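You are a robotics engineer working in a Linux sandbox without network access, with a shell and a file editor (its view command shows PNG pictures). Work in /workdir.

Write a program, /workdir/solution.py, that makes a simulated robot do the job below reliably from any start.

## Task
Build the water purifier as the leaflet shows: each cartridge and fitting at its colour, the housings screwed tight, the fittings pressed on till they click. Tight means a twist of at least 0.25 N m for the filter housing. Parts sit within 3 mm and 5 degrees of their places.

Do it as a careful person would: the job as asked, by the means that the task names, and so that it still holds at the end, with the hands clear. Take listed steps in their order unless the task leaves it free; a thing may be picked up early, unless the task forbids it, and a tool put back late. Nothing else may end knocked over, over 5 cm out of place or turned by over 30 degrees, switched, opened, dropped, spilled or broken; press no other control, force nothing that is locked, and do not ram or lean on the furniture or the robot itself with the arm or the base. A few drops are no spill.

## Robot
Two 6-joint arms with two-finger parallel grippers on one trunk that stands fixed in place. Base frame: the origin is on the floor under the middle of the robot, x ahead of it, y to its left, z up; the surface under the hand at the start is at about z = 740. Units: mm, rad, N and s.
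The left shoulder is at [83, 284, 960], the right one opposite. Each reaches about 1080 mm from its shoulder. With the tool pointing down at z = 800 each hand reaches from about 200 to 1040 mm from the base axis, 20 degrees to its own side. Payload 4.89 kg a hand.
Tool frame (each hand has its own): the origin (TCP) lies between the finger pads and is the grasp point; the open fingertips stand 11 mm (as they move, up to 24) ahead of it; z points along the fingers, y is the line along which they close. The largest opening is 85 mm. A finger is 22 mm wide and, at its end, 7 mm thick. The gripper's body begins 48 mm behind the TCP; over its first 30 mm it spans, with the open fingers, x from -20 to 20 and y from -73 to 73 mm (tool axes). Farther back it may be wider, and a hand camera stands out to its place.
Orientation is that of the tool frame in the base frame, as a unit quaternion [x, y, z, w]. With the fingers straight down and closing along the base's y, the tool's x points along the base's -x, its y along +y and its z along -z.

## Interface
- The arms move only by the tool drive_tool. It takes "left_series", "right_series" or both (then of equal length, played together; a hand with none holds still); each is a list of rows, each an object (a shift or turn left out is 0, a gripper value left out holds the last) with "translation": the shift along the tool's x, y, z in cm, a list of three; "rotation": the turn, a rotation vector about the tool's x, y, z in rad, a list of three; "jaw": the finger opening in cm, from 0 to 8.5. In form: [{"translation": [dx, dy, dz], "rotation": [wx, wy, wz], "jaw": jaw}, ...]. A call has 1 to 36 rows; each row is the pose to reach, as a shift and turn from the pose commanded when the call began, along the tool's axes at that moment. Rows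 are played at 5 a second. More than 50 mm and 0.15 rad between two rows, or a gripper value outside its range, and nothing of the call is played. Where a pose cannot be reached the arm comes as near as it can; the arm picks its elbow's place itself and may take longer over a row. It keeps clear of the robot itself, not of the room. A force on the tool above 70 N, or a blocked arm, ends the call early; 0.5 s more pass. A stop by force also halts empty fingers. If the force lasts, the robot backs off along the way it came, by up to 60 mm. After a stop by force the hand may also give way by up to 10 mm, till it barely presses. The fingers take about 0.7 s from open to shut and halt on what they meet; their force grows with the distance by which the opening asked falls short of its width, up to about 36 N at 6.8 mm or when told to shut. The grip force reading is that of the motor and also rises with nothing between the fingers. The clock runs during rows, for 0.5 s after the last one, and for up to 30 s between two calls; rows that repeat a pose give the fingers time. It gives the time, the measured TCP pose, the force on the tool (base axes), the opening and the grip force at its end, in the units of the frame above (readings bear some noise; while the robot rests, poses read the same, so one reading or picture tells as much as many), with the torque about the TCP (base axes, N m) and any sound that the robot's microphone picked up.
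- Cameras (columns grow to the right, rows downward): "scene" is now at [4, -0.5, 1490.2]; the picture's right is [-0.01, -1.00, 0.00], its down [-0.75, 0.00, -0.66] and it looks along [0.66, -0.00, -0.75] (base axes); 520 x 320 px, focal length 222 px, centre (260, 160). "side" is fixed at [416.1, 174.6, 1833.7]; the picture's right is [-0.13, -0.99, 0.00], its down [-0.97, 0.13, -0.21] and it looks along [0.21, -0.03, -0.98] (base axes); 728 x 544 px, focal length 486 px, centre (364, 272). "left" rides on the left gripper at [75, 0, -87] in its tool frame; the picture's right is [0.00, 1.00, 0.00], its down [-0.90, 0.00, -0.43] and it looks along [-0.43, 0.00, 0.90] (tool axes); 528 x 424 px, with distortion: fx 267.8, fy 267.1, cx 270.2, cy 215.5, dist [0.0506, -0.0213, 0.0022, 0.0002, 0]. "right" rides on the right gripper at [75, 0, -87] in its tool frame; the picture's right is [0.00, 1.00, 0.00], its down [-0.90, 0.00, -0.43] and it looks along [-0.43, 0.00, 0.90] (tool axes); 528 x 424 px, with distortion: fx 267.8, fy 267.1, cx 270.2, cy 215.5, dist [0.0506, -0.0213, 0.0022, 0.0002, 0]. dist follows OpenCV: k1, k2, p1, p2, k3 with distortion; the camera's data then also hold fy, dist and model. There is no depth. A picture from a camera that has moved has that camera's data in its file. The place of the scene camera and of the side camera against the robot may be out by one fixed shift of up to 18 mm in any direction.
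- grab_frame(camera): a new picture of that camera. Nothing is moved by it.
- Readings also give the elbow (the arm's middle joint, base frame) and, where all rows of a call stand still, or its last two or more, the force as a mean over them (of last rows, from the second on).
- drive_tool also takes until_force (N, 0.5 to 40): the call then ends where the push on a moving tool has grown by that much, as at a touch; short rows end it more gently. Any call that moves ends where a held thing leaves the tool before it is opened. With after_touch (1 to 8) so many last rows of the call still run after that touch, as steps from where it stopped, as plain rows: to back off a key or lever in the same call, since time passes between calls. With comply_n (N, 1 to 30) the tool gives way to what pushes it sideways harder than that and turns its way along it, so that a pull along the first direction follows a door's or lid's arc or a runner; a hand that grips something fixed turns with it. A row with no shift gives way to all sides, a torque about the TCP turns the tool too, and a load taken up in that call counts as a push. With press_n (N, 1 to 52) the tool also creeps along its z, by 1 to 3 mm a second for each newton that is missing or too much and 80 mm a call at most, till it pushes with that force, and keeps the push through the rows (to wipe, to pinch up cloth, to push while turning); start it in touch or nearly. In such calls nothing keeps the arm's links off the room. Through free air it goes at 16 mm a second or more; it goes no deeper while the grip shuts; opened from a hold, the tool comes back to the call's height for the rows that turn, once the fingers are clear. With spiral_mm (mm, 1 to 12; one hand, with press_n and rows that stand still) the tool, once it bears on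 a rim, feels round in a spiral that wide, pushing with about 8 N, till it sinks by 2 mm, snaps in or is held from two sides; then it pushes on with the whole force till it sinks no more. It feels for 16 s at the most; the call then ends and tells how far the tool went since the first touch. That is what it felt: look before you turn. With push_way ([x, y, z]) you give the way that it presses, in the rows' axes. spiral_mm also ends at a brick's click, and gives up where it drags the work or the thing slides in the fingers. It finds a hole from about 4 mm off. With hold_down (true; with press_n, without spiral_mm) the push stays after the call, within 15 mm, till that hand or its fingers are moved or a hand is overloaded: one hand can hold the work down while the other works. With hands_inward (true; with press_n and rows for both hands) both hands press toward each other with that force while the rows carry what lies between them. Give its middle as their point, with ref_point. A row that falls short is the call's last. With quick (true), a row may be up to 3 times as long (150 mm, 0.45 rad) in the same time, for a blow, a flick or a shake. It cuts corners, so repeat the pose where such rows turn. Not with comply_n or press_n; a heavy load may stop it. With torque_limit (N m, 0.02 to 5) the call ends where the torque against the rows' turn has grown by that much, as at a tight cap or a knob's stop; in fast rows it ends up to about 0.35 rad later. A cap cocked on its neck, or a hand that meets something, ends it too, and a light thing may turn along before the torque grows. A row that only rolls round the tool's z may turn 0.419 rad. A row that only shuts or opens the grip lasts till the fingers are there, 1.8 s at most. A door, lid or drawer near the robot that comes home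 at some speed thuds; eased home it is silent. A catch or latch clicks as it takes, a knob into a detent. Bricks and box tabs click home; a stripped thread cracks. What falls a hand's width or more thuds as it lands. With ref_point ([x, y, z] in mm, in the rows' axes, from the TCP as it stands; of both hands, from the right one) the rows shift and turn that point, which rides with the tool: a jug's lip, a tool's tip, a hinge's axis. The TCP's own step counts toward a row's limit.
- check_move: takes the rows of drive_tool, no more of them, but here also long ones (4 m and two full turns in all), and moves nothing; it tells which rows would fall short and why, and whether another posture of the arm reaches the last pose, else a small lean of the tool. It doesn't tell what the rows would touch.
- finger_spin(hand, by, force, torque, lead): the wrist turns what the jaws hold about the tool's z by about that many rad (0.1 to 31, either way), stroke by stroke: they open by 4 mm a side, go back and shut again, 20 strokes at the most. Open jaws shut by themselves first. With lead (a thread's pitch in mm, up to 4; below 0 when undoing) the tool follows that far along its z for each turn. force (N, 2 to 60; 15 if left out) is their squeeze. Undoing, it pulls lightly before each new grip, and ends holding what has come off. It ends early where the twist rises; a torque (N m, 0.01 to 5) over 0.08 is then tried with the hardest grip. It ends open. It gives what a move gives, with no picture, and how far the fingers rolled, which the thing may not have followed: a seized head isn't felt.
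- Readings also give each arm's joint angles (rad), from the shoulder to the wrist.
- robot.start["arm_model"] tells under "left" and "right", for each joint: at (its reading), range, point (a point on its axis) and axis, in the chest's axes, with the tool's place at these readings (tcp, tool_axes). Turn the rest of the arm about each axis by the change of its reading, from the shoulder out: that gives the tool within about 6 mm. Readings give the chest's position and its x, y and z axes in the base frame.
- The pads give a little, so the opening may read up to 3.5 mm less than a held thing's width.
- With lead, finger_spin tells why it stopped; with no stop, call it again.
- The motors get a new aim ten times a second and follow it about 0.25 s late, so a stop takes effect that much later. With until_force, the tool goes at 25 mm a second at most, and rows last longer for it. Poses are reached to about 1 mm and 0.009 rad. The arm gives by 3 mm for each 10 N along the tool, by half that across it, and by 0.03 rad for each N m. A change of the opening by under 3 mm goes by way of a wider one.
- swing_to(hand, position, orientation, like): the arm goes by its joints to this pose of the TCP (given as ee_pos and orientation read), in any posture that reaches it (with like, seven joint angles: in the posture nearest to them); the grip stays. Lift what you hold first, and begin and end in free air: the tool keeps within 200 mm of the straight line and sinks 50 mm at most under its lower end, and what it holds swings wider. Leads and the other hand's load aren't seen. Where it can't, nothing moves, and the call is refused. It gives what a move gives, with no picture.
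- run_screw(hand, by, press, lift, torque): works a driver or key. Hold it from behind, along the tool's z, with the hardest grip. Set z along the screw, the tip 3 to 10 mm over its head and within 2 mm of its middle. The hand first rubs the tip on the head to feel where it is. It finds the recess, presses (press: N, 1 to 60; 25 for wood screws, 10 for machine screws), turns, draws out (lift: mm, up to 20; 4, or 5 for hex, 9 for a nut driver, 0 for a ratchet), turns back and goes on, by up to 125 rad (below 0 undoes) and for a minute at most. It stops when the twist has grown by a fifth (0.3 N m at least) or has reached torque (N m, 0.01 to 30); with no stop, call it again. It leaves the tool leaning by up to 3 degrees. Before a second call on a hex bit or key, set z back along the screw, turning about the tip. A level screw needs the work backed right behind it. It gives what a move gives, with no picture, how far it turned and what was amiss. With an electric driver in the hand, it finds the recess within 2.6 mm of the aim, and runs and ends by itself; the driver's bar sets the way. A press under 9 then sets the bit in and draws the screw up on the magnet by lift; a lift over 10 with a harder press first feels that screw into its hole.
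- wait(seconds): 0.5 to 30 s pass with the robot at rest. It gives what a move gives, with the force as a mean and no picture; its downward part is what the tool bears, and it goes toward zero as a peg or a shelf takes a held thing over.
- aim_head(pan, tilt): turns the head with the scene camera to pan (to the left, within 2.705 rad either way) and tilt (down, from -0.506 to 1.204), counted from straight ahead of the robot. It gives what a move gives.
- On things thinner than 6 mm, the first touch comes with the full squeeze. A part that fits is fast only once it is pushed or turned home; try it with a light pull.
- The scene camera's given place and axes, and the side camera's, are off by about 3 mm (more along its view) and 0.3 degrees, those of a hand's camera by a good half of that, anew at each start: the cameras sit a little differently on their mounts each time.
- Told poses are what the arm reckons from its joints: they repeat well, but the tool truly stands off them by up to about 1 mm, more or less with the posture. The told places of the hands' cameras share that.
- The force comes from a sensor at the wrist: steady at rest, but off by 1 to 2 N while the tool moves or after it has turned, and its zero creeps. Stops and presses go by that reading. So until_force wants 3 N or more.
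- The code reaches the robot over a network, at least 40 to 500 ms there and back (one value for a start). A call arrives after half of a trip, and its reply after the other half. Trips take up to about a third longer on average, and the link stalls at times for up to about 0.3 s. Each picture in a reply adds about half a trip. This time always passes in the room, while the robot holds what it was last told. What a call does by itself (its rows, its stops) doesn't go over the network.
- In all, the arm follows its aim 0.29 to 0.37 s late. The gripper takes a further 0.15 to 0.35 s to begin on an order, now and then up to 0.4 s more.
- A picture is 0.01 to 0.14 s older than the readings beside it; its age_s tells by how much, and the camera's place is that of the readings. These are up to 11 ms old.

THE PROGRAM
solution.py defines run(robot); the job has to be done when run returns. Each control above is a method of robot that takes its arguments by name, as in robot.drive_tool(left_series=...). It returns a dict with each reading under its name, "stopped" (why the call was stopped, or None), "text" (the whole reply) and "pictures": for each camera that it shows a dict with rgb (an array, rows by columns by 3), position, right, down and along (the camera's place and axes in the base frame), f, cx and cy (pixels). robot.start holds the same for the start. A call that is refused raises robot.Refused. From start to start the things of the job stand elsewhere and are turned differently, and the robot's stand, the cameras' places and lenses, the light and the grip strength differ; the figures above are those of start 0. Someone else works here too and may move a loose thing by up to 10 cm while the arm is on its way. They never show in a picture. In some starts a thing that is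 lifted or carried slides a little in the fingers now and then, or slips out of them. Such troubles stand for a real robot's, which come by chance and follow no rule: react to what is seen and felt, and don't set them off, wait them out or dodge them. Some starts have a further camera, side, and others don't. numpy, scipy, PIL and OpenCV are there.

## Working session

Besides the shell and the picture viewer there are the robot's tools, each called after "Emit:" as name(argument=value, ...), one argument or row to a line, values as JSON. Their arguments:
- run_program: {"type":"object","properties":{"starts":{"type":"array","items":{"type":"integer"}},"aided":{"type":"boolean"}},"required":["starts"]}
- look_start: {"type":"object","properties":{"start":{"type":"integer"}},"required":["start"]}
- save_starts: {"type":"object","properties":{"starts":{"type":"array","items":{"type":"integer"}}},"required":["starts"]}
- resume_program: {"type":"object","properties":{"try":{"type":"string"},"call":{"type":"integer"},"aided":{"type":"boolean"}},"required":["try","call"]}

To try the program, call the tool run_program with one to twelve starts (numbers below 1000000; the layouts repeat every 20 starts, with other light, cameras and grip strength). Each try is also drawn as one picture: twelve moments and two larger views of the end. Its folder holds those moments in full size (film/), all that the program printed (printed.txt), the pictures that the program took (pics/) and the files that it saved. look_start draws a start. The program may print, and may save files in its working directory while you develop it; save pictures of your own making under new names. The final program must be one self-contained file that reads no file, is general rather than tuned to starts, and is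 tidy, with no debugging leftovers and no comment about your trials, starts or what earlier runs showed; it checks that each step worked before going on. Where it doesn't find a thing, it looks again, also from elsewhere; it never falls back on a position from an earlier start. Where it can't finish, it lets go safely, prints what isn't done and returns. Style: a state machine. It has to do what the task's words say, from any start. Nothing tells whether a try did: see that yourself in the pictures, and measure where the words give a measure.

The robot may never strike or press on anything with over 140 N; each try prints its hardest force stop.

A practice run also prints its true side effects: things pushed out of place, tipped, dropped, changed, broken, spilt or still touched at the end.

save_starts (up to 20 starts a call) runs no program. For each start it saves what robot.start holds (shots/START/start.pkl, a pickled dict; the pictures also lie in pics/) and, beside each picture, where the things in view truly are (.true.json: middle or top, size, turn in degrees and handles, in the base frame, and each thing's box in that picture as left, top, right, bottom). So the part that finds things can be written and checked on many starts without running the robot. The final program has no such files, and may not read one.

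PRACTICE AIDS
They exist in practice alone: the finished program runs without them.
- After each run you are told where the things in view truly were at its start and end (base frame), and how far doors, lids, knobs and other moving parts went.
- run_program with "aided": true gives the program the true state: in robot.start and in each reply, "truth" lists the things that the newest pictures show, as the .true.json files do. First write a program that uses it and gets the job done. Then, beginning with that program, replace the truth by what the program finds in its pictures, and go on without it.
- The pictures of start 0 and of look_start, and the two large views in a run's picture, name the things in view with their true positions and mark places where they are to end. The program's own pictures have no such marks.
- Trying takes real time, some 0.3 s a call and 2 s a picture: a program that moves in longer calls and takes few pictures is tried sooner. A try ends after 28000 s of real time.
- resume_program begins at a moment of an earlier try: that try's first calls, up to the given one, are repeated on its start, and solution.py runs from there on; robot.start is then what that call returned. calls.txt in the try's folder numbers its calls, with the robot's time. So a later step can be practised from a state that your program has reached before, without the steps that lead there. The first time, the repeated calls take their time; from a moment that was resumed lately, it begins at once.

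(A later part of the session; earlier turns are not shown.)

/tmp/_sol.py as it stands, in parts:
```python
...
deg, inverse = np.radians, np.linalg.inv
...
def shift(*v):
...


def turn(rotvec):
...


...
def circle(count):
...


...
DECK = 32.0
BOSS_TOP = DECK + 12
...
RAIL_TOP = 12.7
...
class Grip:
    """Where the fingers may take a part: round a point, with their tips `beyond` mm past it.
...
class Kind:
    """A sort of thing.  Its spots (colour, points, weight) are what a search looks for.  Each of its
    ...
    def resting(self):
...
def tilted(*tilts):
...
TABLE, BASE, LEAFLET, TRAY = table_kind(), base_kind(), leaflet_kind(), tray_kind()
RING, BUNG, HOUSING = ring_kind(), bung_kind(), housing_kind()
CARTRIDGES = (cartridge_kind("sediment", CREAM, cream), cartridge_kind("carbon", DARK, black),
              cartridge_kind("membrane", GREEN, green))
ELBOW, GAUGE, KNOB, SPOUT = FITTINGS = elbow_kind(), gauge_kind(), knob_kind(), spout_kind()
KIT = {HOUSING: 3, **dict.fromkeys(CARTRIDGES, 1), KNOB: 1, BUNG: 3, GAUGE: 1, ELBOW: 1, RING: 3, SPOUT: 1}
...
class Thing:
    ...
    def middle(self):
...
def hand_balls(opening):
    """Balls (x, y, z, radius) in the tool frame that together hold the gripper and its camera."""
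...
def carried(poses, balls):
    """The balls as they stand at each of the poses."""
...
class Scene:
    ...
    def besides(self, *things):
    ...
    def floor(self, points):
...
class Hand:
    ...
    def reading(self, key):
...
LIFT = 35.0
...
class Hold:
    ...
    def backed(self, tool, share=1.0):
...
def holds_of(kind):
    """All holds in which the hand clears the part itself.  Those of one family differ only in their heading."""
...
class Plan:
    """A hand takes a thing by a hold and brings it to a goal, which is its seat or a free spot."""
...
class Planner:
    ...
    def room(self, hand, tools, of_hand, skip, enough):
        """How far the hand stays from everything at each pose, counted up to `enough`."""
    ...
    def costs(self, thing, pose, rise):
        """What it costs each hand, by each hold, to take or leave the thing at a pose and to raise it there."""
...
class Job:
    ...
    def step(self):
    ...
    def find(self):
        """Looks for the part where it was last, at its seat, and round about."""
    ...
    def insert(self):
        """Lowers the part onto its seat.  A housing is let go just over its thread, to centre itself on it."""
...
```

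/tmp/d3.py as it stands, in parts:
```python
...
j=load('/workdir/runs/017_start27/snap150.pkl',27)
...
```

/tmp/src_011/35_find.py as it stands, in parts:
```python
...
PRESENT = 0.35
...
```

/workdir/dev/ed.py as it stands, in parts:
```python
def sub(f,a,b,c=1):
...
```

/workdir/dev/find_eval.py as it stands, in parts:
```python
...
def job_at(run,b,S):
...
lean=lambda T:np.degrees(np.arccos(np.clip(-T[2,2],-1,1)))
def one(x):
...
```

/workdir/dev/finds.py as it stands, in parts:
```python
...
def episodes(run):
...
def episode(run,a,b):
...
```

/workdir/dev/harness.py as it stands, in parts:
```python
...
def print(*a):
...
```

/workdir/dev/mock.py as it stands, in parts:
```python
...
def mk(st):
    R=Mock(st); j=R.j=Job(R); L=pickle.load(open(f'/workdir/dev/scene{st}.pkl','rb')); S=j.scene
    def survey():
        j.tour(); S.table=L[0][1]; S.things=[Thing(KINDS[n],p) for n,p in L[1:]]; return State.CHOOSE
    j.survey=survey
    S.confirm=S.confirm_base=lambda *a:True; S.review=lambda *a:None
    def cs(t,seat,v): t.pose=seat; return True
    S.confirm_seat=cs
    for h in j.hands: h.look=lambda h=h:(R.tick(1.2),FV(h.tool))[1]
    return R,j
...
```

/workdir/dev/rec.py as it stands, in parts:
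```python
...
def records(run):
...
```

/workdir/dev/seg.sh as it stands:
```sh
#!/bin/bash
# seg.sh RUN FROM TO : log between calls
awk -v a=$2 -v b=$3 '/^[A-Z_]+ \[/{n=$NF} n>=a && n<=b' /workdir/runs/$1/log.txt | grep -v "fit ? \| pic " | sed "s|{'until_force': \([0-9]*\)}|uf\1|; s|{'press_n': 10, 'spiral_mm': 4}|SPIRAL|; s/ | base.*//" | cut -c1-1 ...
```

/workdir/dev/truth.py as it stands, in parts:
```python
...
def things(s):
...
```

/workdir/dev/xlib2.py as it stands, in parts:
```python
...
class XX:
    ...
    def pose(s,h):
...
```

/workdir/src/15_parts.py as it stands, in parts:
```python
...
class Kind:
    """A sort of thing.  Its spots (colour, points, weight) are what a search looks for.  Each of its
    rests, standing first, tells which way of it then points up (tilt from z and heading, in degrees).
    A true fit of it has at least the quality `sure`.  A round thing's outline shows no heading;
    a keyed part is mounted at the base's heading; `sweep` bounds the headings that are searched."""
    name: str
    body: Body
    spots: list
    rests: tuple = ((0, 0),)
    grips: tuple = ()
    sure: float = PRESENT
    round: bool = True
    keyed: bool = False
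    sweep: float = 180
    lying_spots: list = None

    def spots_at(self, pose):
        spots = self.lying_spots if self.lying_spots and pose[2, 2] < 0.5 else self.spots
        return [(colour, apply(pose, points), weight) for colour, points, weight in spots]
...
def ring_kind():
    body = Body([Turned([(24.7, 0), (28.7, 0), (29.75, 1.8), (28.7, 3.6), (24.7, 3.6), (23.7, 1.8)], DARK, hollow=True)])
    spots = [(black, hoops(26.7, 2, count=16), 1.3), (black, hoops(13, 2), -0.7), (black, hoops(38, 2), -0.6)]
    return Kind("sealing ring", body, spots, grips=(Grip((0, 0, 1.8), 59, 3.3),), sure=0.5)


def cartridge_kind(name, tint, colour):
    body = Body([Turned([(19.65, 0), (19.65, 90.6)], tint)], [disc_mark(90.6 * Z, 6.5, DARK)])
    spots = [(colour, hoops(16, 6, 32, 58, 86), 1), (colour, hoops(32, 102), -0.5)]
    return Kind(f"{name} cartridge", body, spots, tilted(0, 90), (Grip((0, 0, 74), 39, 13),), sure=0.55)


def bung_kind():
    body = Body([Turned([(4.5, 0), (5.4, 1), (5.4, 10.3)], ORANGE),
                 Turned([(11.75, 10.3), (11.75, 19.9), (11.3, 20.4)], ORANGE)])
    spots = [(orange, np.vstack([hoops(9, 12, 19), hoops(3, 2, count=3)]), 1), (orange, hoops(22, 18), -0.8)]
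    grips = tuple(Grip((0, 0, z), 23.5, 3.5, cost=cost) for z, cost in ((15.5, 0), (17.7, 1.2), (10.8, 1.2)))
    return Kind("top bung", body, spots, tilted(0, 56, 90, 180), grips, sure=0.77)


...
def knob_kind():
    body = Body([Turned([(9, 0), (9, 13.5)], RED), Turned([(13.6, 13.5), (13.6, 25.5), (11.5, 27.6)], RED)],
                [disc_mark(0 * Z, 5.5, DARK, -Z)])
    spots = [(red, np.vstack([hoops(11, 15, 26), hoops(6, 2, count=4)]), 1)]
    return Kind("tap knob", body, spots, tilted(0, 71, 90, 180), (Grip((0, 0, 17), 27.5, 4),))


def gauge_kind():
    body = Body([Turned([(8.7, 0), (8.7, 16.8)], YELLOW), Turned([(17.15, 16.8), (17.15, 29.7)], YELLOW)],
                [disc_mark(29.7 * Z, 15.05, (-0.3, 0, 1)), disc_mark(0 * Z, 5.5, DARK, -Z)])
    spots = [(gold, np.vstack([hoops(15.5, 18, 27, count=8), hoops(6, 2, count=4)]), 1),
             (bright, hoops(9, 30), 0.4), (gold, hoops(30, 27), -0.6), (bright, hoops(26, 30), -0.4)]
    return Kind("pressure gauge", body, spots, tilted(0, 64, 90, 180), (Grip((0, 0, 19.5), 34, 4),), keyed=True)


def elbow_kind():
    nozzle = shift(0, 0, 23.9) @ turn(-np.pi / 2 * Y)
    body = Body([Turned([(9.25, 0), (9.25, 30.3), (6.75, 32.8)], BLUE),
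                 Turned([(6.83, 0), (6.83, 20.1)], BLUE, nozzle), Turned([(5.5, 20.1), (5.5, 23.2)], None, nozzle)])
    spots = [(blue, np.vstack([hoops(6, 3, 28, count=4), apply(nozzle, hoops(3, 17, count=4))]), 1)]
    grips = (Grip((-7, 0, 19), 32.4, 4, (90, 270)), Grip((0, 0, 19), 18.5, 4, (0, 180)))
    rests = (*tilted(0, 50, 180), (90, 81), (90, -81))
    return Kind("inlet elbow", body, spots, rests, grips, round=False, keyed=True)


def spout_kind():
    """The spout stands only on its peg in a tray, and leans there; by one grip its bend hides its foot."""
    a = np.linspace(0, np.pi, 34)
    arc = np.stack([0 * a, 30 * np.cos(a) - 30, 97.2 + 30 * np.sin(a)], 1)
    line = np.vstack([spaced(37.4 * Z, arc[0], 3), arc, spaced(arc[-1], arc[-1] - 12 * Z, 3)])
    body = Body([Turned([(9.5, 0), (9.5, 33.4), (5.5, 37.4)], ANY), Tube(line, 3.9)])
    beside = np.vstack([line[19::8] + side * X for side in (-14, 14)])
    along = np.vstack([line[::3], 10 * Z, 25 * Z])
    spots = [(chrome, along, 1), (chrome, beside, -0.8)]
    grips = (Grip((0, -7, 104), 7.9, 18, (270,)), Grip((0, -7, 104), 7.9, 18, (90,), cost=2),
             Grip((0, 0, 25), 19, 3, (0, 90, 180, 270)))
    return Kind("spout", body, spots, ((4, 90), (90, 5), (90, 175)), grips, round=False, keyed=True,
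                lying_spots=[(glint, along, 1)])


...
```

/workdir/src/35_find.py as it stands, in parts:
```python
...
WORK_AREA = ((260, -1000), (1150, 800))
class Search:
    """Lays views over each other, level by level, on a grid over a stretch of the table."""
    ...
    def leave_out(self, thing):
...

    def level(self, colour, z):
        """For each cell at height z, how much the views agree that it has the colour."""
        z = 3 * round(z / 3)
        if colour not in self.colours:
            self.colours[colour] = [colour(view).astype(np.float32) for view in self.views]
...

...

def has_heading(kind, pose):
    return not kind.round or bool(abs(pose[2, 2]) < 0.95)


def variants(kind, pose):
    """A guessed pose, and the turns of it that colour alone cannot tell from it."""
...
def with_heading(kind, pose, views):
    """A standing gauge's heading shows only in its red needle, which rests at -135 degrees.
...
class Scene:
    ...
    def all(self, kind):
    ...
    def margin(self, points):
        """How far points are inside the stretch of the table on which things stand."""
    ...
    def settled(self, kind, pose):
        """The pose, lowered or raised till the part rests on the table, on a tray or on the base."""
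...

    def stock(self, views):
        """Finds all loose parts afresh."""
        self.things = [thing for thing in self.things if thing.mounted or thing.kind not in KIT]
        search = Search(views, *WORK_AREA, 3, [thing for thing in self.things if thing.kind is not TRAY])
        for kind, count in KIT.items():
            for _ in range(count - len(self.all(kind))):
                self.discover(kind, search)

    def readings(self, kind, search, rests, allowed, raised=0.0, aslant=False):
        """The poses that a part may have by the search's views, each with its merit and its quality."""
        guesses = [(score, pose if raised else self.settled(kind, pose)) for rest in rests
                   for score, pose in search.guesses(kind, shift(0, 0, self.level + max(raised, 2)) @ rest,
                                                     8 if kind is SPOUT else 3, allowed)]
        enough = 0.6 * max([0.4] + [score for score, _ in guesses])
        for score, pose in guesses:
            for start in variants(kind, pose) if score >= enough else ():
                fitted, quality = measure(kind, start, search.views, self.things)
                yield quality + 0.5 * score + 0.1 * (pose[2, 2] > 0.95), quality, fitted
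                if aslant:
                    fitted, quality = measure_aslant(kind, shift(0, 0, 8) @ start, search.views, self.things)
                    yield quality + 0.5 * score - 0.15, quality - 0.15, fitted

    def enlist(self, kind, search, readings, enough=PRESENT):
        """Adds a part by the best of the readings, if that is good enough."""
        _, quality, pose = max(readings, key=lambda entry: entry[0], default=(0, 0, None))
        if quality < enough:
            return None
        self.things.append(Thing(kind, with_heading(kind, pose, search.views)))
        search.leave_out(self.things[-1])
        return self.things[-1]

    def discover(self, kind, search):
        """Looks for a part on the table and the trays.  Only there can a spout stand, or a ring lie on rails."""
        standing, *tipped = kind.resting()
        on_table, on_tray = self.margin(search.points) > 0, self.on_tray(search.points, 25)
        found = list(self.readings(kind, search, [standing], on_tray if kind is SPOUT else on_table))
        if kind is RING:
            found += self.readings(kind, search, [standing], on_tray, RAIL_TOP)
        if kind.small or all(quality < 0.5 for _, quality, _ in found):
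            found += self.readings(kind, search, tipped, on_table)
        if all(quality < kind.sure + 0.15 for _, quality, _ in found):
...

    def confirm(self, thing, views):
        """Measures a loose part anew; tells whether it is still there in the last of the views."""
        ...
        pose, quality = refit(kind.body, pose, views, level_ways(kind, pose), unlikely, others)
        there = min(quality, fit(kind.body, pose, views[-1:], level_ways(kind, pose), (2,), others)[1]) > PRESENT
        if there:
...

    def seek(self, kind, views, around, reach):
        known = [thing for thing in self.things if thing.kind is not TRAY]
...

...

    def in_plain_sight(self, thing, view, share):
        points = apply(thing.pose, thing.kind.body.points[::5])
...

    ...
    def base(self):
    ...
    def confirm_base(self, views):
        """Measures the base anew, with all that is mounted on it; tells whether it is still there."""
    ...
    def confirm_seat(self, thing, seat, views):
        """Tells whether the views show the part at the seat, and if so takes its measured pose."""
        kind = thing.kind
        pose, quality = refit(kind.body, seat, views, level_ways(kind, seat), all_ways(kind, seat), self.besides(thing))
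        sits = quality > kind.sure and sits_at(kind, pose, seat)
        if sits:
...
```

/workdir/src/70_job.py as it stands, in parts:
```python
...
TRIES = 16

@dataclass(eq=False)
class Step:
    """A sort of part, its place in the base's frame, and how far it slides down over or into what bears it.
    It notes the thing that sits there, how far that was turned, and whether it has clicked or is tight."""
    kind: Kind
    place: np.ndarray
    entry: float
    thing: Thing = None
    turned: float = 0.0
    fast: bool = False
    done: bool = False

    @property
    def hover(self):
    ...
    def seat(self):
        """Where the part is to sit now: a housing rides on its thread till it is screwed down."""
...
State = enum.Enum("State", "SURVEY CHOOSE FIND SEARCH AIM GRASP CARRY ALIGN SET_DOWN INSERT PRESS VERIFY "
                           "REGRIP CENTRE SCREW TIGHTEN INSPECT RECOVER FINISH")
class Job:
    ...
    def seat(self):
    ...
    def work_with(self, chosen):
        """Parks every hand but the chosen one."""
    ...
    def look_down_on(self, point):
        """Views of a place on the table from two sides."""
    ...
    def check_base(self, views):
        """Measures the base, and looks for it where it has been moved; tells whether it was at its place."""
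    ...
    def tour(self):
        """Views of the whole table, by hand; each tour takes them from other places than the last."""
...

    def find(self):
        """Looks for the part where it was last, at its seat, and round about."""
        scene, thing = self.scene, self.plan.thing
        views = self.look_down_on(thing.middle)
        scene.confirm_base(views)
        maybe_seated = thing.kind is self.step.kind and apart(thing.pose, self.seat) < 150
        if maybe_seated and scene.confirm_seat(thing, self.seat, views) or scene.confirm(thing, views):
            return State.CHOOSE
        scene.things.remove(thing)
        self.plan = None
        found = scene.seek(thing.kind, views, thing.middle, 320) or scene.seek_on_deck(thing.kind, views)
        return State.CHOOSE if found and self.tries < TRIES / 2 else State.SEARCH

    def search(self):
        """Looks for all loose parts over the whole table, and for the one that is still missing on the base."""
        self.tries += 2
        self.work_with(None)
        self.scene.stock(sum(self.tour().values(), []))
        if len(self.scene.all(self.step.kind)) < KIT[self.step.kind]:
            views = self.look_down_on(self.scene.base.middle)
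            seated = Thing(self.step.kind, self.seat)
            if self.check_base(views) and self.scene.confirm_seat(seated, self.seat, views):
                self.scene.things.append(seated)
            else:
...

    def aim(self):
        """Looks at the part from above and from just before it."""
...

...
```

```bash
cd /workdir/dev; export OMP_NUM_THREADS=1; cat > /tmp/a.py <<'E'
import sys; sys.path.insert(0,'/workdir/dev')
from find_eval import *
import lib
for run,a in (('020_start63',174),('020_start64',112),('020_start64',538),('020_start69',154),('020_start65',454)):
    b=dict(episodes(run))[a]
    V,S,th,T=episode(run,a,b); j=job_at(run,b,S); j.plan=Plan(0,j.hand,th,None,None); j.look_down_on=lambda p:V
    old=S.besides(th); j.find(); t=S.besides(*old)[0]; k=t.kind
    H=holds_of(k); c=j.planner.costs(t,t.pose,LIFT); print(run,k.name,len(H),'finite',np.isfinite(c).sum(1), 'leaving',np.isfinite(j.planner.costs(t,j.seat,j.step.hover)).sum(1))
    rows=[]
    for i,h in enumerate(H):
        tool=t.pose@h.pose
        if lean(tool)<62 and abs(tool[2,1])<0.25:
            r=j.planner.room(j.hands[1],np.array([h.backed(tool,s) for s in (0,.3,.6,1)]),hand_balls(h.opening),t,12)
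            low=(carried(tool,hand_balls(h.opening))@(0,0,1,-1.15)).min()-S.floor(t.middle)
            rows.append((r.min(),f'   fam{h.family} w{h.width} lean{lean(tool):.0f} yz{tool[2,1]:.2f} room{r} low{low:.1f} cost{c[:,i]}'))
    print('\n'.join(s for _,s in sorted(rows,reverse=True)[:7]))
E
python /tmp/a.py
```

```text
020_start63 top bung 1512 finite [0 0] leaving [ 24 132]
   fam59 w23.5 lean30 yz0.00 room[ 0.52  3.12  6.83 12.  ] low4.8 cost[inf inf]
   fam45 w23.5 lean30 yz-0.00 room[ 0.52  3.12  6.83 12.  ] low4.8 cost[inf inf]
   fam60 w23.5 lean45 yz0.00 room[ 0.49  0.43  5.03 12.  ] low3.1 cost[inf inf]
   fam44 w23.5 lean45 yz-0.00 room[ 0.49  0.43  5.03 12.  ] low3.1 cost[inf inf]
   fam2 w23.5 lean45 yz-0.00 room[-0.33  3.92  6.44 12.  ] low3.1 cost[inf inf]
   fam18 w23.5 lean45 yz0.00 room[-0.33  3.92  6.44 12.  ] low3.1 cost[inf inf]
   fam39 w23.5 lean45 yz0.00 room[-1.11  2.84  7.15 12.  ] low3.1 cost[inf inf]
020_start64 carbon cartridge 408 finite [0 0] leaving [227 201]
   fam3 w39 lean30 yz-0.00 room[ 1.37 11.43 12.   12.  ] low5.2 cost[inf inf]
   fam17 w39 lean30 yz0.00 room[ 1.37 11.43 12.   12.  ] low5.2 cost[inf inf]
   fam2 w39 lean45 yz-0.00 room[ 0.92  6.69 12.   12.  ] low4.9 cost[inf inf]
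   fam18 w39 lean45 yz0.00 room[ 0.92  6.69 12.   12.  ] low4.9 cost[inf inf]
   fam4 w39 lean0 yz-0.00 room[-2.62  9.9  12.   12.  ] low8.0 cost[inf inf]
   fam16 w39 lean0 yz0.00 room[-2.62  9.9  12.   12.  ] low8.0 cost[inf inf]
   fam13 w39 lean60 yz0.00 room[-15.55  -1.27  -0.36  -0.41] low-27.2 cost[inf inf]
020_start64 inlet elbow 84 finite [0 0] leaving [17 17]
   fam19 w32.4 lean60 yz0.16 room[-2.38  6.07 12.   12.  ] low-5.2 cost[inf inf]
   fam1 w32.4 lean60 yz-0.16 room[-2.38  0.    0.    0.  ] low-33.1 cost[inf inf]
   fam2 w32.4 lean46 yz-0.16 room[-2.82  6.06 12.   12.  ] low-3.8 cost[inf inf]
   fam18 w32.4 lean46 yz0.16 room[-2.82  6.06 12.   12.  ] low-3.8 cost[inf inf]
   fam3 w32.4 lean31 yz-0.16 room[-4.21  5.72 12.   12.  ] low-2.1 cost[inf inf]
   fam17 w32.4 lean31 yz0.16 room[-4.21  5.72 12.   12.  ] low-2.1 cost[inf inf]
   fam7 w32.4 lean60 yz-0.16 room[-4.67 -2.49  5.48 12.  ] low-5.2 cost[inf inf]
020_start69 top bung 1512 finite [0 0] leaving [132 137]
   fam58 w23.5 lean0 yz0.00 room[-5.91 -0.02  9.95 12.  ] low8.7 cost[inf inf]
   fam46 w23.5 lean0 yz-0.00 room[-5.91 -0.02  9.95 12.  ] low8.7 cost[inf inf]
   fam4 w23.5 lean0 yz-0.00 room[-5.91 -0.02 11.16 12.  ] low8.7 cost[inf inf]
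   fam37 w23.5 lean0 yz0.00 room[-5.91 -0.02 11.16 12.  ] low8.7 cost[inf inf]
   fam25 w23.5 lean0 yz-0.00 room[-5.91 -0.02 11.16 12.  ] low8.7 cost[inf inf]
   fam16 w23.5 lean0 yz0.00 room[-5.91 -0.02 11.16 12.  ] low8.7 cost[inf inf]
   fam36 w23.5 lean30 yz0.00 room[-6.98 -5.74 -5.16 -5.75] low4.8 cost[inf inf]
020_start65 spout 91 finite [0 0] leaving [13 21]
   fam58 w19 lean5 yz-0.09 room[-2.61  5.86 12.   12.  ] low5.0 cost[inf inf]
   fam55 w19 lean60 yz-0.09 room[-4.12  0.    5.08 12.  ] low-31.6 cost[inf inf]
   fam49 w19 lean60 yz0.09 room[-4.12  4.71  5.08 12.  ] low-2.1 cost[inf inf]
   fam56 w19 lean45 yz-0.09 room[-4.75 12.   12.   12.  ] low-0.6 cost[inf inf]
   fam48 w19 lean45 yz0.09 room[-4.75 12.   12.   12.  ] low-0.6 cost[inf inf]
   fam57 w19 lean30 yz-0.09 room[-5.07 12.   12.   12.  ] low1.1 cost[inf inf]
   fam47 w19 lean30 yz0.09 room[-5.07 12.   12.   12.  ] low1.1 cost[inf inf]
```

```bash
cd /workdir/dev; export OMP_NUM_THREADS=1; ./seg.sh 020_start69 311 400 | grep -v "fit filter" | head -90; python - <<'E'
from rec import *
prev=None
for r in records('020_start69'):
    T=r['reply'].get('truth')
    if T and 300<r['n']<400 and r['name']!='grab_frame':
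        s=[(t['name'][:8],t['centre'],t['tilt']) for t in T if abs(t['centre'][0]-543)<25 and abs(t['centre'][1]+26)<25]
        if s!=prev: print(r['n'],s)
        prev=s
E
```

```text
FIND [filter housing] call 311
  312 t683 l 8  p[ 632.1  120.2 1019.7] r0.27 F[ 1.4 -1.5  1.3] Tz0.09 w0.0 g29  
  314 t685 l 5  p[ 587.1  -20.8 1019.1] r0.50 F[ 1.6 -1.6  2.1] Tz0.09 w0.0 g30  
    => ERR[-38.6  82.8  -2.2] tilt 0/0
CHOOSE [filter housing] call 315
INSPECT [filter housing] call 315
  316 t690 l 4  p[ 675.5   67.8 1021. ] r0.33 F[ 1.  -1.7  1. ] Tz0.09 w0.0 g29  
  318 t692 l 5  p[ 629.8  -74.1 1019. ] r0.54 F[ 1.7 -0.9  1.3] Tz0.08 w0.0 g29  
      fit sealing ring v2 w2 d[ 0. -0.  0.] r[ 0.  0. -0.] q0.87
      fit sealing ring v2 w2 d[0. 0. 0.] r[ 0.  0. -0.] q0.87
      fit membrane cartridge v2 w2 d[-0.2  0.3  0. ] r[ 0.  0. -0.] q0.88
      fit membrane cartridge v2 w2 d[-0.  0.  0.] r[ 0.  0. -0.] q0.88
      fit top bung v1 w2 d[0.5 0.2 0. ] r[ 0.  0. -0.] q0.95
      fit top bung v1 w2 d[0. 0. 0.] r[ 0.  0. -0.] q0.95
CHOOSE [filter housing] call 319
    plan left filter housing at [552.3 139.9 772.9] cost 8.1 w58 lean 45/45 mount [543.2 -26.  783.3] cpu 0.1
AIM [filter housing] call 319
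  320 t697 l 1 jaw70  p[ 630.   -73.7 1019.1] r0.54 F[ 1.3 -2.3  1.6] Tz0.08 w70.0 g0  
  321 t699 l 8  p[454.  174.1 919.9] r0.43 F[ 0.9 -0.2  2.8] Tz0.11 w70.0 g0  
    => ERR[15.5 -1.5 -6.1] tilt 90/88
CHOOSE [filter housing] call 322
    plan left filter housing at [565.5 137.5 772.9] cost 9.6 w58 lean 45/45 mount [543.2 -26.  783.3] cpu 0.8
AIM [filter housing] call 322
  323 t701 l 2  p[468.4 174.7 920.1] r0.39 F[1.7 0.  2.9] Tz0.1 w70.0 g0  
  325 t704 l 4  p[472.2 128.8 822.2] r0.48 F[1.8 0.8 3.5] Tz0.04 w70.0 g0  
    => ERR[ 3.4 -0.4  0.6] tilt 88/88
GRASP [filter housing] call 326
  327 t711 l 30 uf6 p[506.6 133.8 785.5] r0.44 F[ 0.1 -1.9 -0.8] Tz0.18 w70.0 g0  
  328 t713 l 1 jaw0  p[506.5 133.9 785.6] r0.44 F[-0.2 -1.2  0.3] Tz0.1 w57.1 g35  
  329 t714 l 4  p[505.8 134.2 820.5] r0.45 F[-0.2 -1.3 -1.9] Tz0.11 w57.1 g36  
    => ERR[2.8 0.3 1. ] tilt 88/88
CARRY [filter housing] call 329
  330 t719 l 20  p[ 547.1  -26.4 1020.7] r0.43 F[-1.5 -4.3 -4.5] Tz-0.42 w57.1 g35  
    => ERR[ 1.2  0.2 -1.6] tilt 0/1
ALIGN [filter housing] call 331
  332 t722 l 2  p[ 547.8  -25.6 1000.8] r0.43 F[-0.7 -5.2 -4.5] Tz-0.51 w57.1 g35  
    => ERR[-0.5  0.2  0.1] tilt 1/0
INSERT [filter housing] call 333
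  334 t730 l 32 uf6 p[548.3 -25.2 888.6] r0.44 F[ 0.1 -0.2 -1.3] Tz-0.01 w57.1 g35  
  335 t731 l 1 jaw70  p[548.2 -25.2 888.5] r0.44 F[-0.2 -0.5  0. ] Tz-0.04 w70.4 g0  
  336 t733 l 6  p[592.3 -17.1 935.6] r0.42 F[0.7 0.4 0.4] Tz0.01 w70.4 g0  
    => ERR[11.8  1.   7.8] tilt 0/9
VERIFY [filter housing] call 336
    => ERR[11.8  1.   7.8] tilt 0/9
FIND [filter housing] call 337
  338 t737 l 7  p[ 589.1   43.2 1020.6] r0.41 F[0.1 1.7 2.2] Tz-0.01 w70.4 g0  
  340 t739 l 5  p[ 543.4  -95.6 1019.6] r0.62 F[0.5 2.8 2.2] Tz0.02 w70.4 g0  
    => ERR[11.8  1.   7.8] tilt 0/9
SEARCH [filter housing] call 341
  342 t745 l 13  p[ 380.1  331.3 1248.4] r-0.15 F[1.3 1.4 1.9] Tz0.0 w70.4 g0  
  343 t748 r 12  p[ 695.1 -189.9 1114.7] r0.15 F[-0.3  0.  -1.3] Tz0.02 w35.7 g0  
  346 t752 r 8  p[ 425.3 -180.1 1115. ] r0.27 F[-0.6  0.5 -1.1] Tz0.02 w35.7 g0  
  349 t755 r 8  p[ 425.8 -479.7 1116.1] r-0.53 F[-0.3  0.9 -1. ] Tz-0.01 w35.7 g0  
  352 t759 r 8  p[ 715.  -479.7 1114.2] r-0.30 F[-0.6  0.7 -0.8] Tz0.01 w35.7 g0  
  355 t773 l 8  p[ 378.6  330.2 1249.6] r-0.14 F[2.  2.  2.3] Tz0.02 w70.4 g0  
  356 t778 r 14  p[ 674.2   67.7 1019.5] r0.49 F[-0.6  0.1 -1.1] Tz-0.02 w35.7 g0  
  358 t780 r 5  p[ 629.7  -73.4 1020. ] r0.35 F[-0.8  0.2 -0.9] Tz0.02 w35.7 g0  
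CHOOSE [filter housing] call 359
INSPECT [filter housing] call 359
  360 t785 r 5  p[ 674.9   65.6 1020.9] r0.49 F[-0.7  0.1 -0.7] Tz0.01 w35.7 g0  
  362 t787 r 5  p[ 627.9  -73.5 1020.1] r0.35 F[-0.8  1.  -1.1] Tz-0.01 w35.7 g0  
      fit sealing ring v2 w2 d[0.4 0.1 0. ] r[0. 0. 0.] q0.67
      fit sealing ring v2 w2 d[0. 0. 0.] r[0. 0. 0.] q0.65
      fit sealing ring v2 w5 d[0.1 0.1 0.5] r[ 0.3 -2.9 -0. ] q0.73
CHOOSE [filter housing] call 363
    plan right filter housing at [524.2 -24.7 829.6] cost 0.0 w58 lean 0/0 mount [541.7 -25.8 783.3] cpu 0.2
AIM [filter housing] call 363
  364 t792 r 1 jaw70  p[ 628.   -73.7 1019.9] r0.35 F[-1.   0.8 -1. ] Tz-0.03 w70.4 g0  
  365 t793 r 5  p[523.8  20.6 968.9] r0.55 F[-0.4  0.  -0.6] Tz-0.03 w70.4 g0  
    => ERR[-7.8  2.3 -6.4] tilt 0/9
FIND [filter housing] call 366
  367 t795 r 3  p[ 568.9   45.5 1020. ] r0.54 F[-0.7  0.3 -1. ] Tz0.03 w70.4 g0  
  369 t797 r 5  p[ 524.5  -94.7 1020. ] r0.38 F[ 0.   0.4 -0.7] Tz0.0 w70.4 g0  
    => ERR[-0.4  0.9  0.7] tilt 9/9
CHOOSE [filter housing] call 370
    plan right filter housing at [531.6 -26.1 836.7] cost 0.8 w58 lean 9/0 mount [541.6 -26.  783.3] cpu 0.2
AIM [filter housing] call 370
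  371 t802 r 4  p[516.2  15.4 977. ] r0.56 F[-0.7  0.4 -1.4] Tz0.02 w70.4 g0  
  373 t804 r 3  p[516.8 -28.3 934.3] r0.50 F[-0.1  0.3 -1.3] Tz0.0 w70.4 g0  
    => ERR[-0.4  0.8  0.7] tilt 9/9
GRASP [filter housing] call 374
  375 t810 r 22 uf6 p[524.4 -28.2 885. ] r0.50 F[0.1 0.4 0.4] Tz0.02 w70.4 g0  
  376 t812 r 1 jaw0  p[524.4 -28.1 885.1] r0.49 F[-0.1  0.2  3. ] Tz-0.03 w58.1 g36  
  377 t814 r 4  p[524.5 -28.6 919.3] r0.50 F[ 0.   0.  -0.3] Tz-0.01 w58.1 g35  
    => ERR[-1.1 -0.1 -0.1] tilt 9/9
CARRY [filter housing] call 377
  378 t816 r 4  p[ 540.6  -25.6 1023.7] r0.56 F[-0.3 -0.8 -0.1] Tz0.0 w58.1 g36  
    => ERR[-0.6  0.2  0.7] tilt 0/1
ALIGN [filter housing] call 379
  380 t818 r 2  p[ 542.   -26.4 1002.8] r0.55 F[-0.2  0.2  0.2] Tz-0.01 w58.1 g36  
302 [('sealing ', [543.0, -26.0, 773.0], 0), ('top bung', [543.0, -25.0, 874.0], 0), ('membrane', [542.0, -26.0, 829.0], 0)]
330 [('sealing ', [543.0, -26.0, 773.0], 0), ('top bung', [543.0, -25.0, 874.0], 0), ('membrane', [542.0, -26.0, 829.0], 0), ('filter h', [542.0, -27.0, 975.0], 1)]
332 [('sealing ', [543.0, -26.0, 773.0], 0), ('top bung', [543.0, -25.0, 874.0], 0), ('membrane', [542.0, -26.0, 829.0], 0), ('filter h', [543.0, -27.0, 956.0], 0)]
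334 [('sealing ', [543.0, -26.0, 773.0], 0), ('top bung', [543.0, -25.0, 874.0], 0), ('membrane', [542.0, -26.0, 829.0], 0), ('filter h', [544.0, -26.0, 843.0], 1)]
335 [('sealing ', [543.0, -26.0, 774.0], 0), ('top bung', [530.0, -27.0, 876.0], 8), ('membrane', [537.0, -26.0, 831.0], 8), ('filter h', [532.0, -27.0, 836.0], 9)]
376 [('sealing ', [543.0, -26.0, 773.0], 0), ('top bung', [530.0, -28.0, 876.0], 8), ('membrane', [537.0, -27.0, 831.0], 8), ('filter h', [532.0, -27.0, 836.0], 9)]
377 [('sealing ', [543.0, -26.0, 773.0], 0), ('top bung', [538.0, -23.0, 884.0], 75), ('membrane', [540.0, -26.0, 830.0], 4), ('filter h', [533.0, -27.0, 871.0], 9)]
378 [('sealing ', [543.0, -26.0, 773.0], 0), ('top bung', [544.0, -22.0, 883.0], 72), ('membrane', [542.0, -26.0, 829.0], 0), ('filter h', [541.0, -26.0, 974.0], 1)]
380 [('sealing ', [543.0, -26.0, 773.0], 0), ('top bung', [544.0, -22.0, 883.0], 72), ('membrane', [542.0, -26.0, 829.0], 0), ('filter h', [543.0, -26.0, 953.0], 1)]
382 [('sealing ', [543.0, -26.0, 773.0], 0), ('top bung', [544.0, -22.0, 883.0], 72), ('membrane', [542.0, -26.0, 829.0], 0), ('filter h', [543.0, -27.0, 843.0], 1)]
383 [('sealing ', [543.0, -26.0, 773.0], 0), ('top bung', [544.0, -22.0, 882.0], 73), ('membrane', [542.0, -26.0, 829.0], 0), ('filter h', [542.0, -26.0, 843.0], 1)]
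390 [('sealing ', [543.0, -26.0, 773.0], 0), ('top bung', [544.0, -22.0, 882.0], 73), ('membrane', [542.0, -26.0, 829.0], 0), ('filter h', [543.0, -26.0, 843.0], 0)]
391 [('sealing ', [543.0, -26.0, 773.0], 0), ('top bung', [544.0, -22.0, 882.0], 73), ('membrane', [542.0, -26.0, 829.0], 0), ('filter h', [542.0, -26.0, 843.0], 0)]
393 [('sealing ', [543.0, -26.0, 773.0], 0), ('top bung', [544.0, -22.0, 882.0], 73), ('membrane', [542.0, -26.0, 829.0], 0), ('filter h', [543.0, -26.0, 843.0], 0)]
394 [('sealing ', [543.0, -26.0, 773.0], 0), ('top bung', [544.0, -22.0, 882.0], 73), ('membrane', [542.0, -26.0, 829.0], 0), ('filter h', [542.0, -26.0, 843.0], 0)]
397 [('sealing ', [543.0, -26.0, 773.0], 0), ('top bung', [544.0, -20.0, 882.0], 73), ('membrane', [542.0, -25.0, 829.0], 1), ('filter h', [543.0, -26.0, 842.0], 0)]
398 [('sealing ', [543.0, -26.0, 773.0], 0), ('top bung', [544.0, -21.0, 882.0], 74), ('membrane', [542.0, -26.0, 829.0], 0), ('filter h', [543.0, -27.0, 843.0], 1)]
```

```bash
cd /workdir/dev; export OMP_NUM_THREADS=1; python - <<'E'
from ed import sub
import re
f='/workdir/src/35_find.py'; s=open(f).read()
a=s.index('    def stock(self, views):'); b=s.index('    def confirm(self, thing, views):')
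s=s[:a]+'''    def stock(self, views):
        """Finds all loose parts on the table and the trays afresh."""
        self.things = [thing for thing in self.things if thing.kind not in KIT or self.on_deck(thing.middle)]
        search = Search(views, *WORK_AREA, 3, self.besides(*self.all(TRAY)))
        for kind, count in KIT.items():
            while len(self.all(kind)) < count and self.enlist(kind, views, self.table_readings(kind, search)):
                search.leave_out(self.things[-1])

    def guesses(self, kind, search, rests, allowed, raised=0.0):
        """Scores and poses by colour alone, of a part that rests on what is under it, or so far over the table."""
        lift, count = shift(0, 0, self.level + max(raised, 2)), 8 if kind is SPOUT else 3
        return [(score, pose if raised else self.settled(kind, pose))
                for rest in rests for score, pose in search.guesses(kind, lift @ rest, count, allowed)]

    def readings(self, kind, views, guesses):
        """Fits a part from the better guesses.  Where it fits poorly on level ground, it may lean on something."""
        enough, found = 0.6 * max([0.4] + [score for score, _ in guesses]), []
        starts = [(score, start) for score, pose in guesses if score >= enough for start in variants(kind, pose)]
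        for method, doubt in ((measure, 0), (measure_aslant, 0.12)):
            for score, start in () if convincing(kind, found) else starts:
                pose, quality = method(kind, start, views, self.things)
                found.append(Reading(quality - doubt + 0.5 * score + 0.1 * (start[2, 2] > 0.95), quality - doubt, pose))
        return found

    def table_readings(self, kind, search):
        """Readings on the table and the trays.  Only on a tray can a spout stand, or a ring lie on rails."""
        standing, *tipped = kind.resting()
        on_table, on_tray = self.margin(search.points) > 0, self.on_tray(search.points, 25)
        guesses = self.guesses(kind, search, [standing], on_tray if kind is SPOUT else on_table)
        if kind is RING:
            guesses += self.guesses(kind, search, [standing], on_tray, RAIL_TOP)
        found = self.readings(kind, search.views, guesses + self.guesses(kind, search, tipped * kind.small, on_table))
        if not kind.small and not convincing(kind, found):
            found += self.readings(kind, search.views, self.guesses(kind, search, tipped, on_table))
        return found

    def deck_readings(self, kind, views, seat):
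        """Readings on the base, on a boss or on a cartridge, and at the part's seat, upright or leaning."""
        around = self.base.middle[:2]
        known = [thing for thing in self.things if thing.kind in KIT and not (kind.small and thing.kind in CARTRIDGES)]
        search = Search(views, around - 150, around + 150, 3, known)
        guesses = [guess for height in (DECK, BOSS_TOP, BOSS_TOP + CARTRIDGES[0].body.height)
                   for guess in self.guesses(kind, search, kind.resting(), self.on_deck(search.points), height)]
        score = next(search.guesses(kind, shift(0, 0, seat[2, 3]), 1, search.near(seat[:3, 3], 15)))[0]
        guesses += [(score, seat @ turn(lean)) for lean in (0 * Z, *deg(8) * circle(6))]
        return self.readings(kind, views, guesses)

    def enlist(self, kind, views, readings):
        """Adds a part by the best of the readings that are good enough; tells whether there was one."""
        fair = [reading for reading in readings if reading.quality > kind.least]
        if fair:
            self.things.append(Thing(kind, with_heading(kind, max(fair, key=lambda reading: reading.merit).pose, views)))
        return bool(fair)

    def seek(self, kind, views, around, reach, seat=None):
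        """Looks for a part round a point and, if its seat is given, on the base; tells whether it was found."""
        search = Search(views, around[:2] - reach, around[:2] + reach, 3, self.besides(*self.all(TRAY)))
        on_deck = [] if seat is None else self.deck_readings(kind, views, seat)
        return self.enlist(kind, views, self.table_readings(kind, search) + on_deck)

'''+s[b:]
a=s.index('    def seek(self, kind, views, around, reach):'); b=s.index('    def in_plain_sight')
s=s[:a]+s[b:]
open(f,'w').write(s)
sub('35','''def has_heading(''','''@dataclass
class Reading:
    """A pose that a part may have: how well its outline fits there, and its merit against other readings."""
    merit: float
    quality: float
    pose: np.ndarray


def convincing(kind, readings):
    return any(reading.quality > kind.least + 0.2 for reading in readings)


def has_heading(''')
sub('35','''    def level(self, colour, z):''','''    def near(self, point, reach):
        return np.linalg.norm((self.points - point)[..., :2], axis=-1) < reach

    def level(self, colour, z):''')
sub('35','''(2,), others)[1]) > PRESENT''','''(2,), others)[1]) > kind.least''')
sub('35','''        """Tells whether the views show the part at the seat, and if so takes its measured pose."""''','''        """Tells whether the views show the part at the seat, and if so takes its measured pose.
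        A bung that lies askew in its hole looks much like a seated one, so it has to fit well."""''')
sub('35','quality > kind.sure and','quality > kind.least + 0.22 * (kind is BUNG) and')
sub('15','A true fit of it has at least the quality `sure`.','A true fit of it is better than `least`.')
sub('15','sure: float = PRESENT','least: float = PRESENT')
sub('15','sure=0.5)','least=0.5)')
sub('15','sure=0.55)','least=0.55)')
sub('15','sure=0.77)','least=0.55)')
sub('15','27.5, 4),))','27.5, 4),), least=0.48)')
sub('15','''    return Kind("pressure gauge", body, spots, tilted(0, 64, 90, 180), (Grip((0, 0, 19.5), 34, 4),), keyed=True)''','''    grips = (Grip((0, 0, 19.5), 34, 4),)
    return Kind("pressure gauge", body, spots, tilted(0, 64, 90, 180), grips, least=0.45, keyed=True)''')
sub('15','rests, grips, round=False','rests, grips, least=0.48, round=False')
sub('15','''    return Kind("spout", body, spots, ((4, 90), (90, 5), (90, 175)), grips, round=False, keyed=True,
                lying_spots=[(glint, along, 1)])''','''    rests = ((4, 90), (90, 5), (90, 175))
    return Kind("spout", body, spots, rests, grips, least=0.4, round=False, keyed=True, lying_spots=[(glint, along, 1)])''')
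f='/workdir/src/70_job.py'; s=open(f).read()
a=s.index('    def find(self):'); b=s.index('    def aim(self):')
s=s[:a]+'''    def find(self):
        """Looks for the part round the place where it was last, and on the base."""
        scene, thing = self.scene, self.plan.thing
        views = self.look_down_on(thing.middle)
        scene.confirm_base(views)
        scene.things.remove(thing)
        self.plan = None
        found = scene.seek(thing.kind, views, thing.middle, 320, self.seat)
        return State.CHOOSE if found and self.tries < TRIES / 2 else State.SEARCH

    def search(self):
        """Looks for all loose parts over the whole table, and for one that is still missing on and round the base."""
        scene, kind = self.scene, self.step.kind
        self.tries += 2
        self.work_with(None)
        scene.stock(sum(self.tour().values(), []))
        if len(scene.all(kind)) < KIT[kind]:
            views = self.look_down_on(scene.base.middle)
            if self.check_base(views):
                scene.seek(kind, views, scene.base.middle, 320, self.seat)
        return State.CHOOSE

'''+s[b:]
open(f,'w').write(s)
E
python find_eval.py 018 019 020; python sv_eval.py
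```

```text
multiprocessing.pool.RemoteTraceback: 
"""
Traceback (most recent call last):
  File "/workdir/dev/find_eval.py", line 16, in one
    old=S.besides(th); t0=time.time(); st=j.find(); new=S.besides(*old); t1=time.time(); o=''
                                          ~~~~~~^^
  File "/tmp/_sol.py", line 1801, in find
    found = scene.seek(thing.kind, views, thing.middle, 320, self.seat)
  File "/tmp/_sol.py", line 1136, in seek
    return self.enlist(kind, views, self.table_readings(kind, search) + on_deck)
                                    ~~~~~~~~~~~~~~~~~~~^^^^^^^^^^^^^^
  File "/tmp/_sol.py", line 1109, in table_readings
    found = self.readings(kind, search.views, guesses + self.guesses(kind, search, tipped * kind.small, on_table))
                                                                                   ~~~~~~~^~~~~~~~~~~~
TypeError: can't multiply sequence by non-int of type 'numpy.bool'
"""

The above exception was the direct cause of the following exception:

Traceback (most recent call last):
  File "/workdir/dev/find_eval.py", line 30, in <module>
    cv2.setNumThreads(1); Pool(2).map(one,E,1)
                          ~~~~~~~~~~~^^^^^^^^^
TypeError: can't multiply sequence by non-int of type 'numpy.bool'
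multiprocessing.pool.RemoteTraceback: 
"""
Traceback (most recent call last):
  File "/workdir/dev/sv_eval.py", line 5, in one
    S.table=S.furniture(TABLE,Search(V,*WORK_AREA,5),()); S.stock(V); o=[]
                                                          ~~~~~~~^^^
  File "/tmp/_sol.py", line 1083, in stock
    while len(self.all(kind)) < count and self.enlist(kind, views, self.table_readings(kind, search)):
                                                                   ~~~~~~~~~~~~~~~~~~~^^^^^^^^^^^^^^
  File "/tmp/_sol.py", line 1109, in table_readings
    found = self.readings(kind, search.views, guesses + self.guesses(kind, search, tipped * kind.small, on_table))
                                                                                   ~~~~~~~^~~~~~~~~~~~
TypeError: can't multiply sequence by non-int of type 'numpy.bool'
"""

The above exception was the direct cause of the following exception:

Traceback (most recent call last):
  File "/workdir/dev/sv_eval.py", line 19, in <module>
    cv2.setNumThreads(1); Pool(2).map(one,[int(a) for a in sys.argv[1:]] or starts(),1)
                          ~~~~~~~~~~~^^^^^^^^^^^^^^^^^^^^^^^^^^^^^^^^^^^^^^^^^^^^^^^^^^
TypeError: can't multiply sequence by non-int of type 'numpy.bool'
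```

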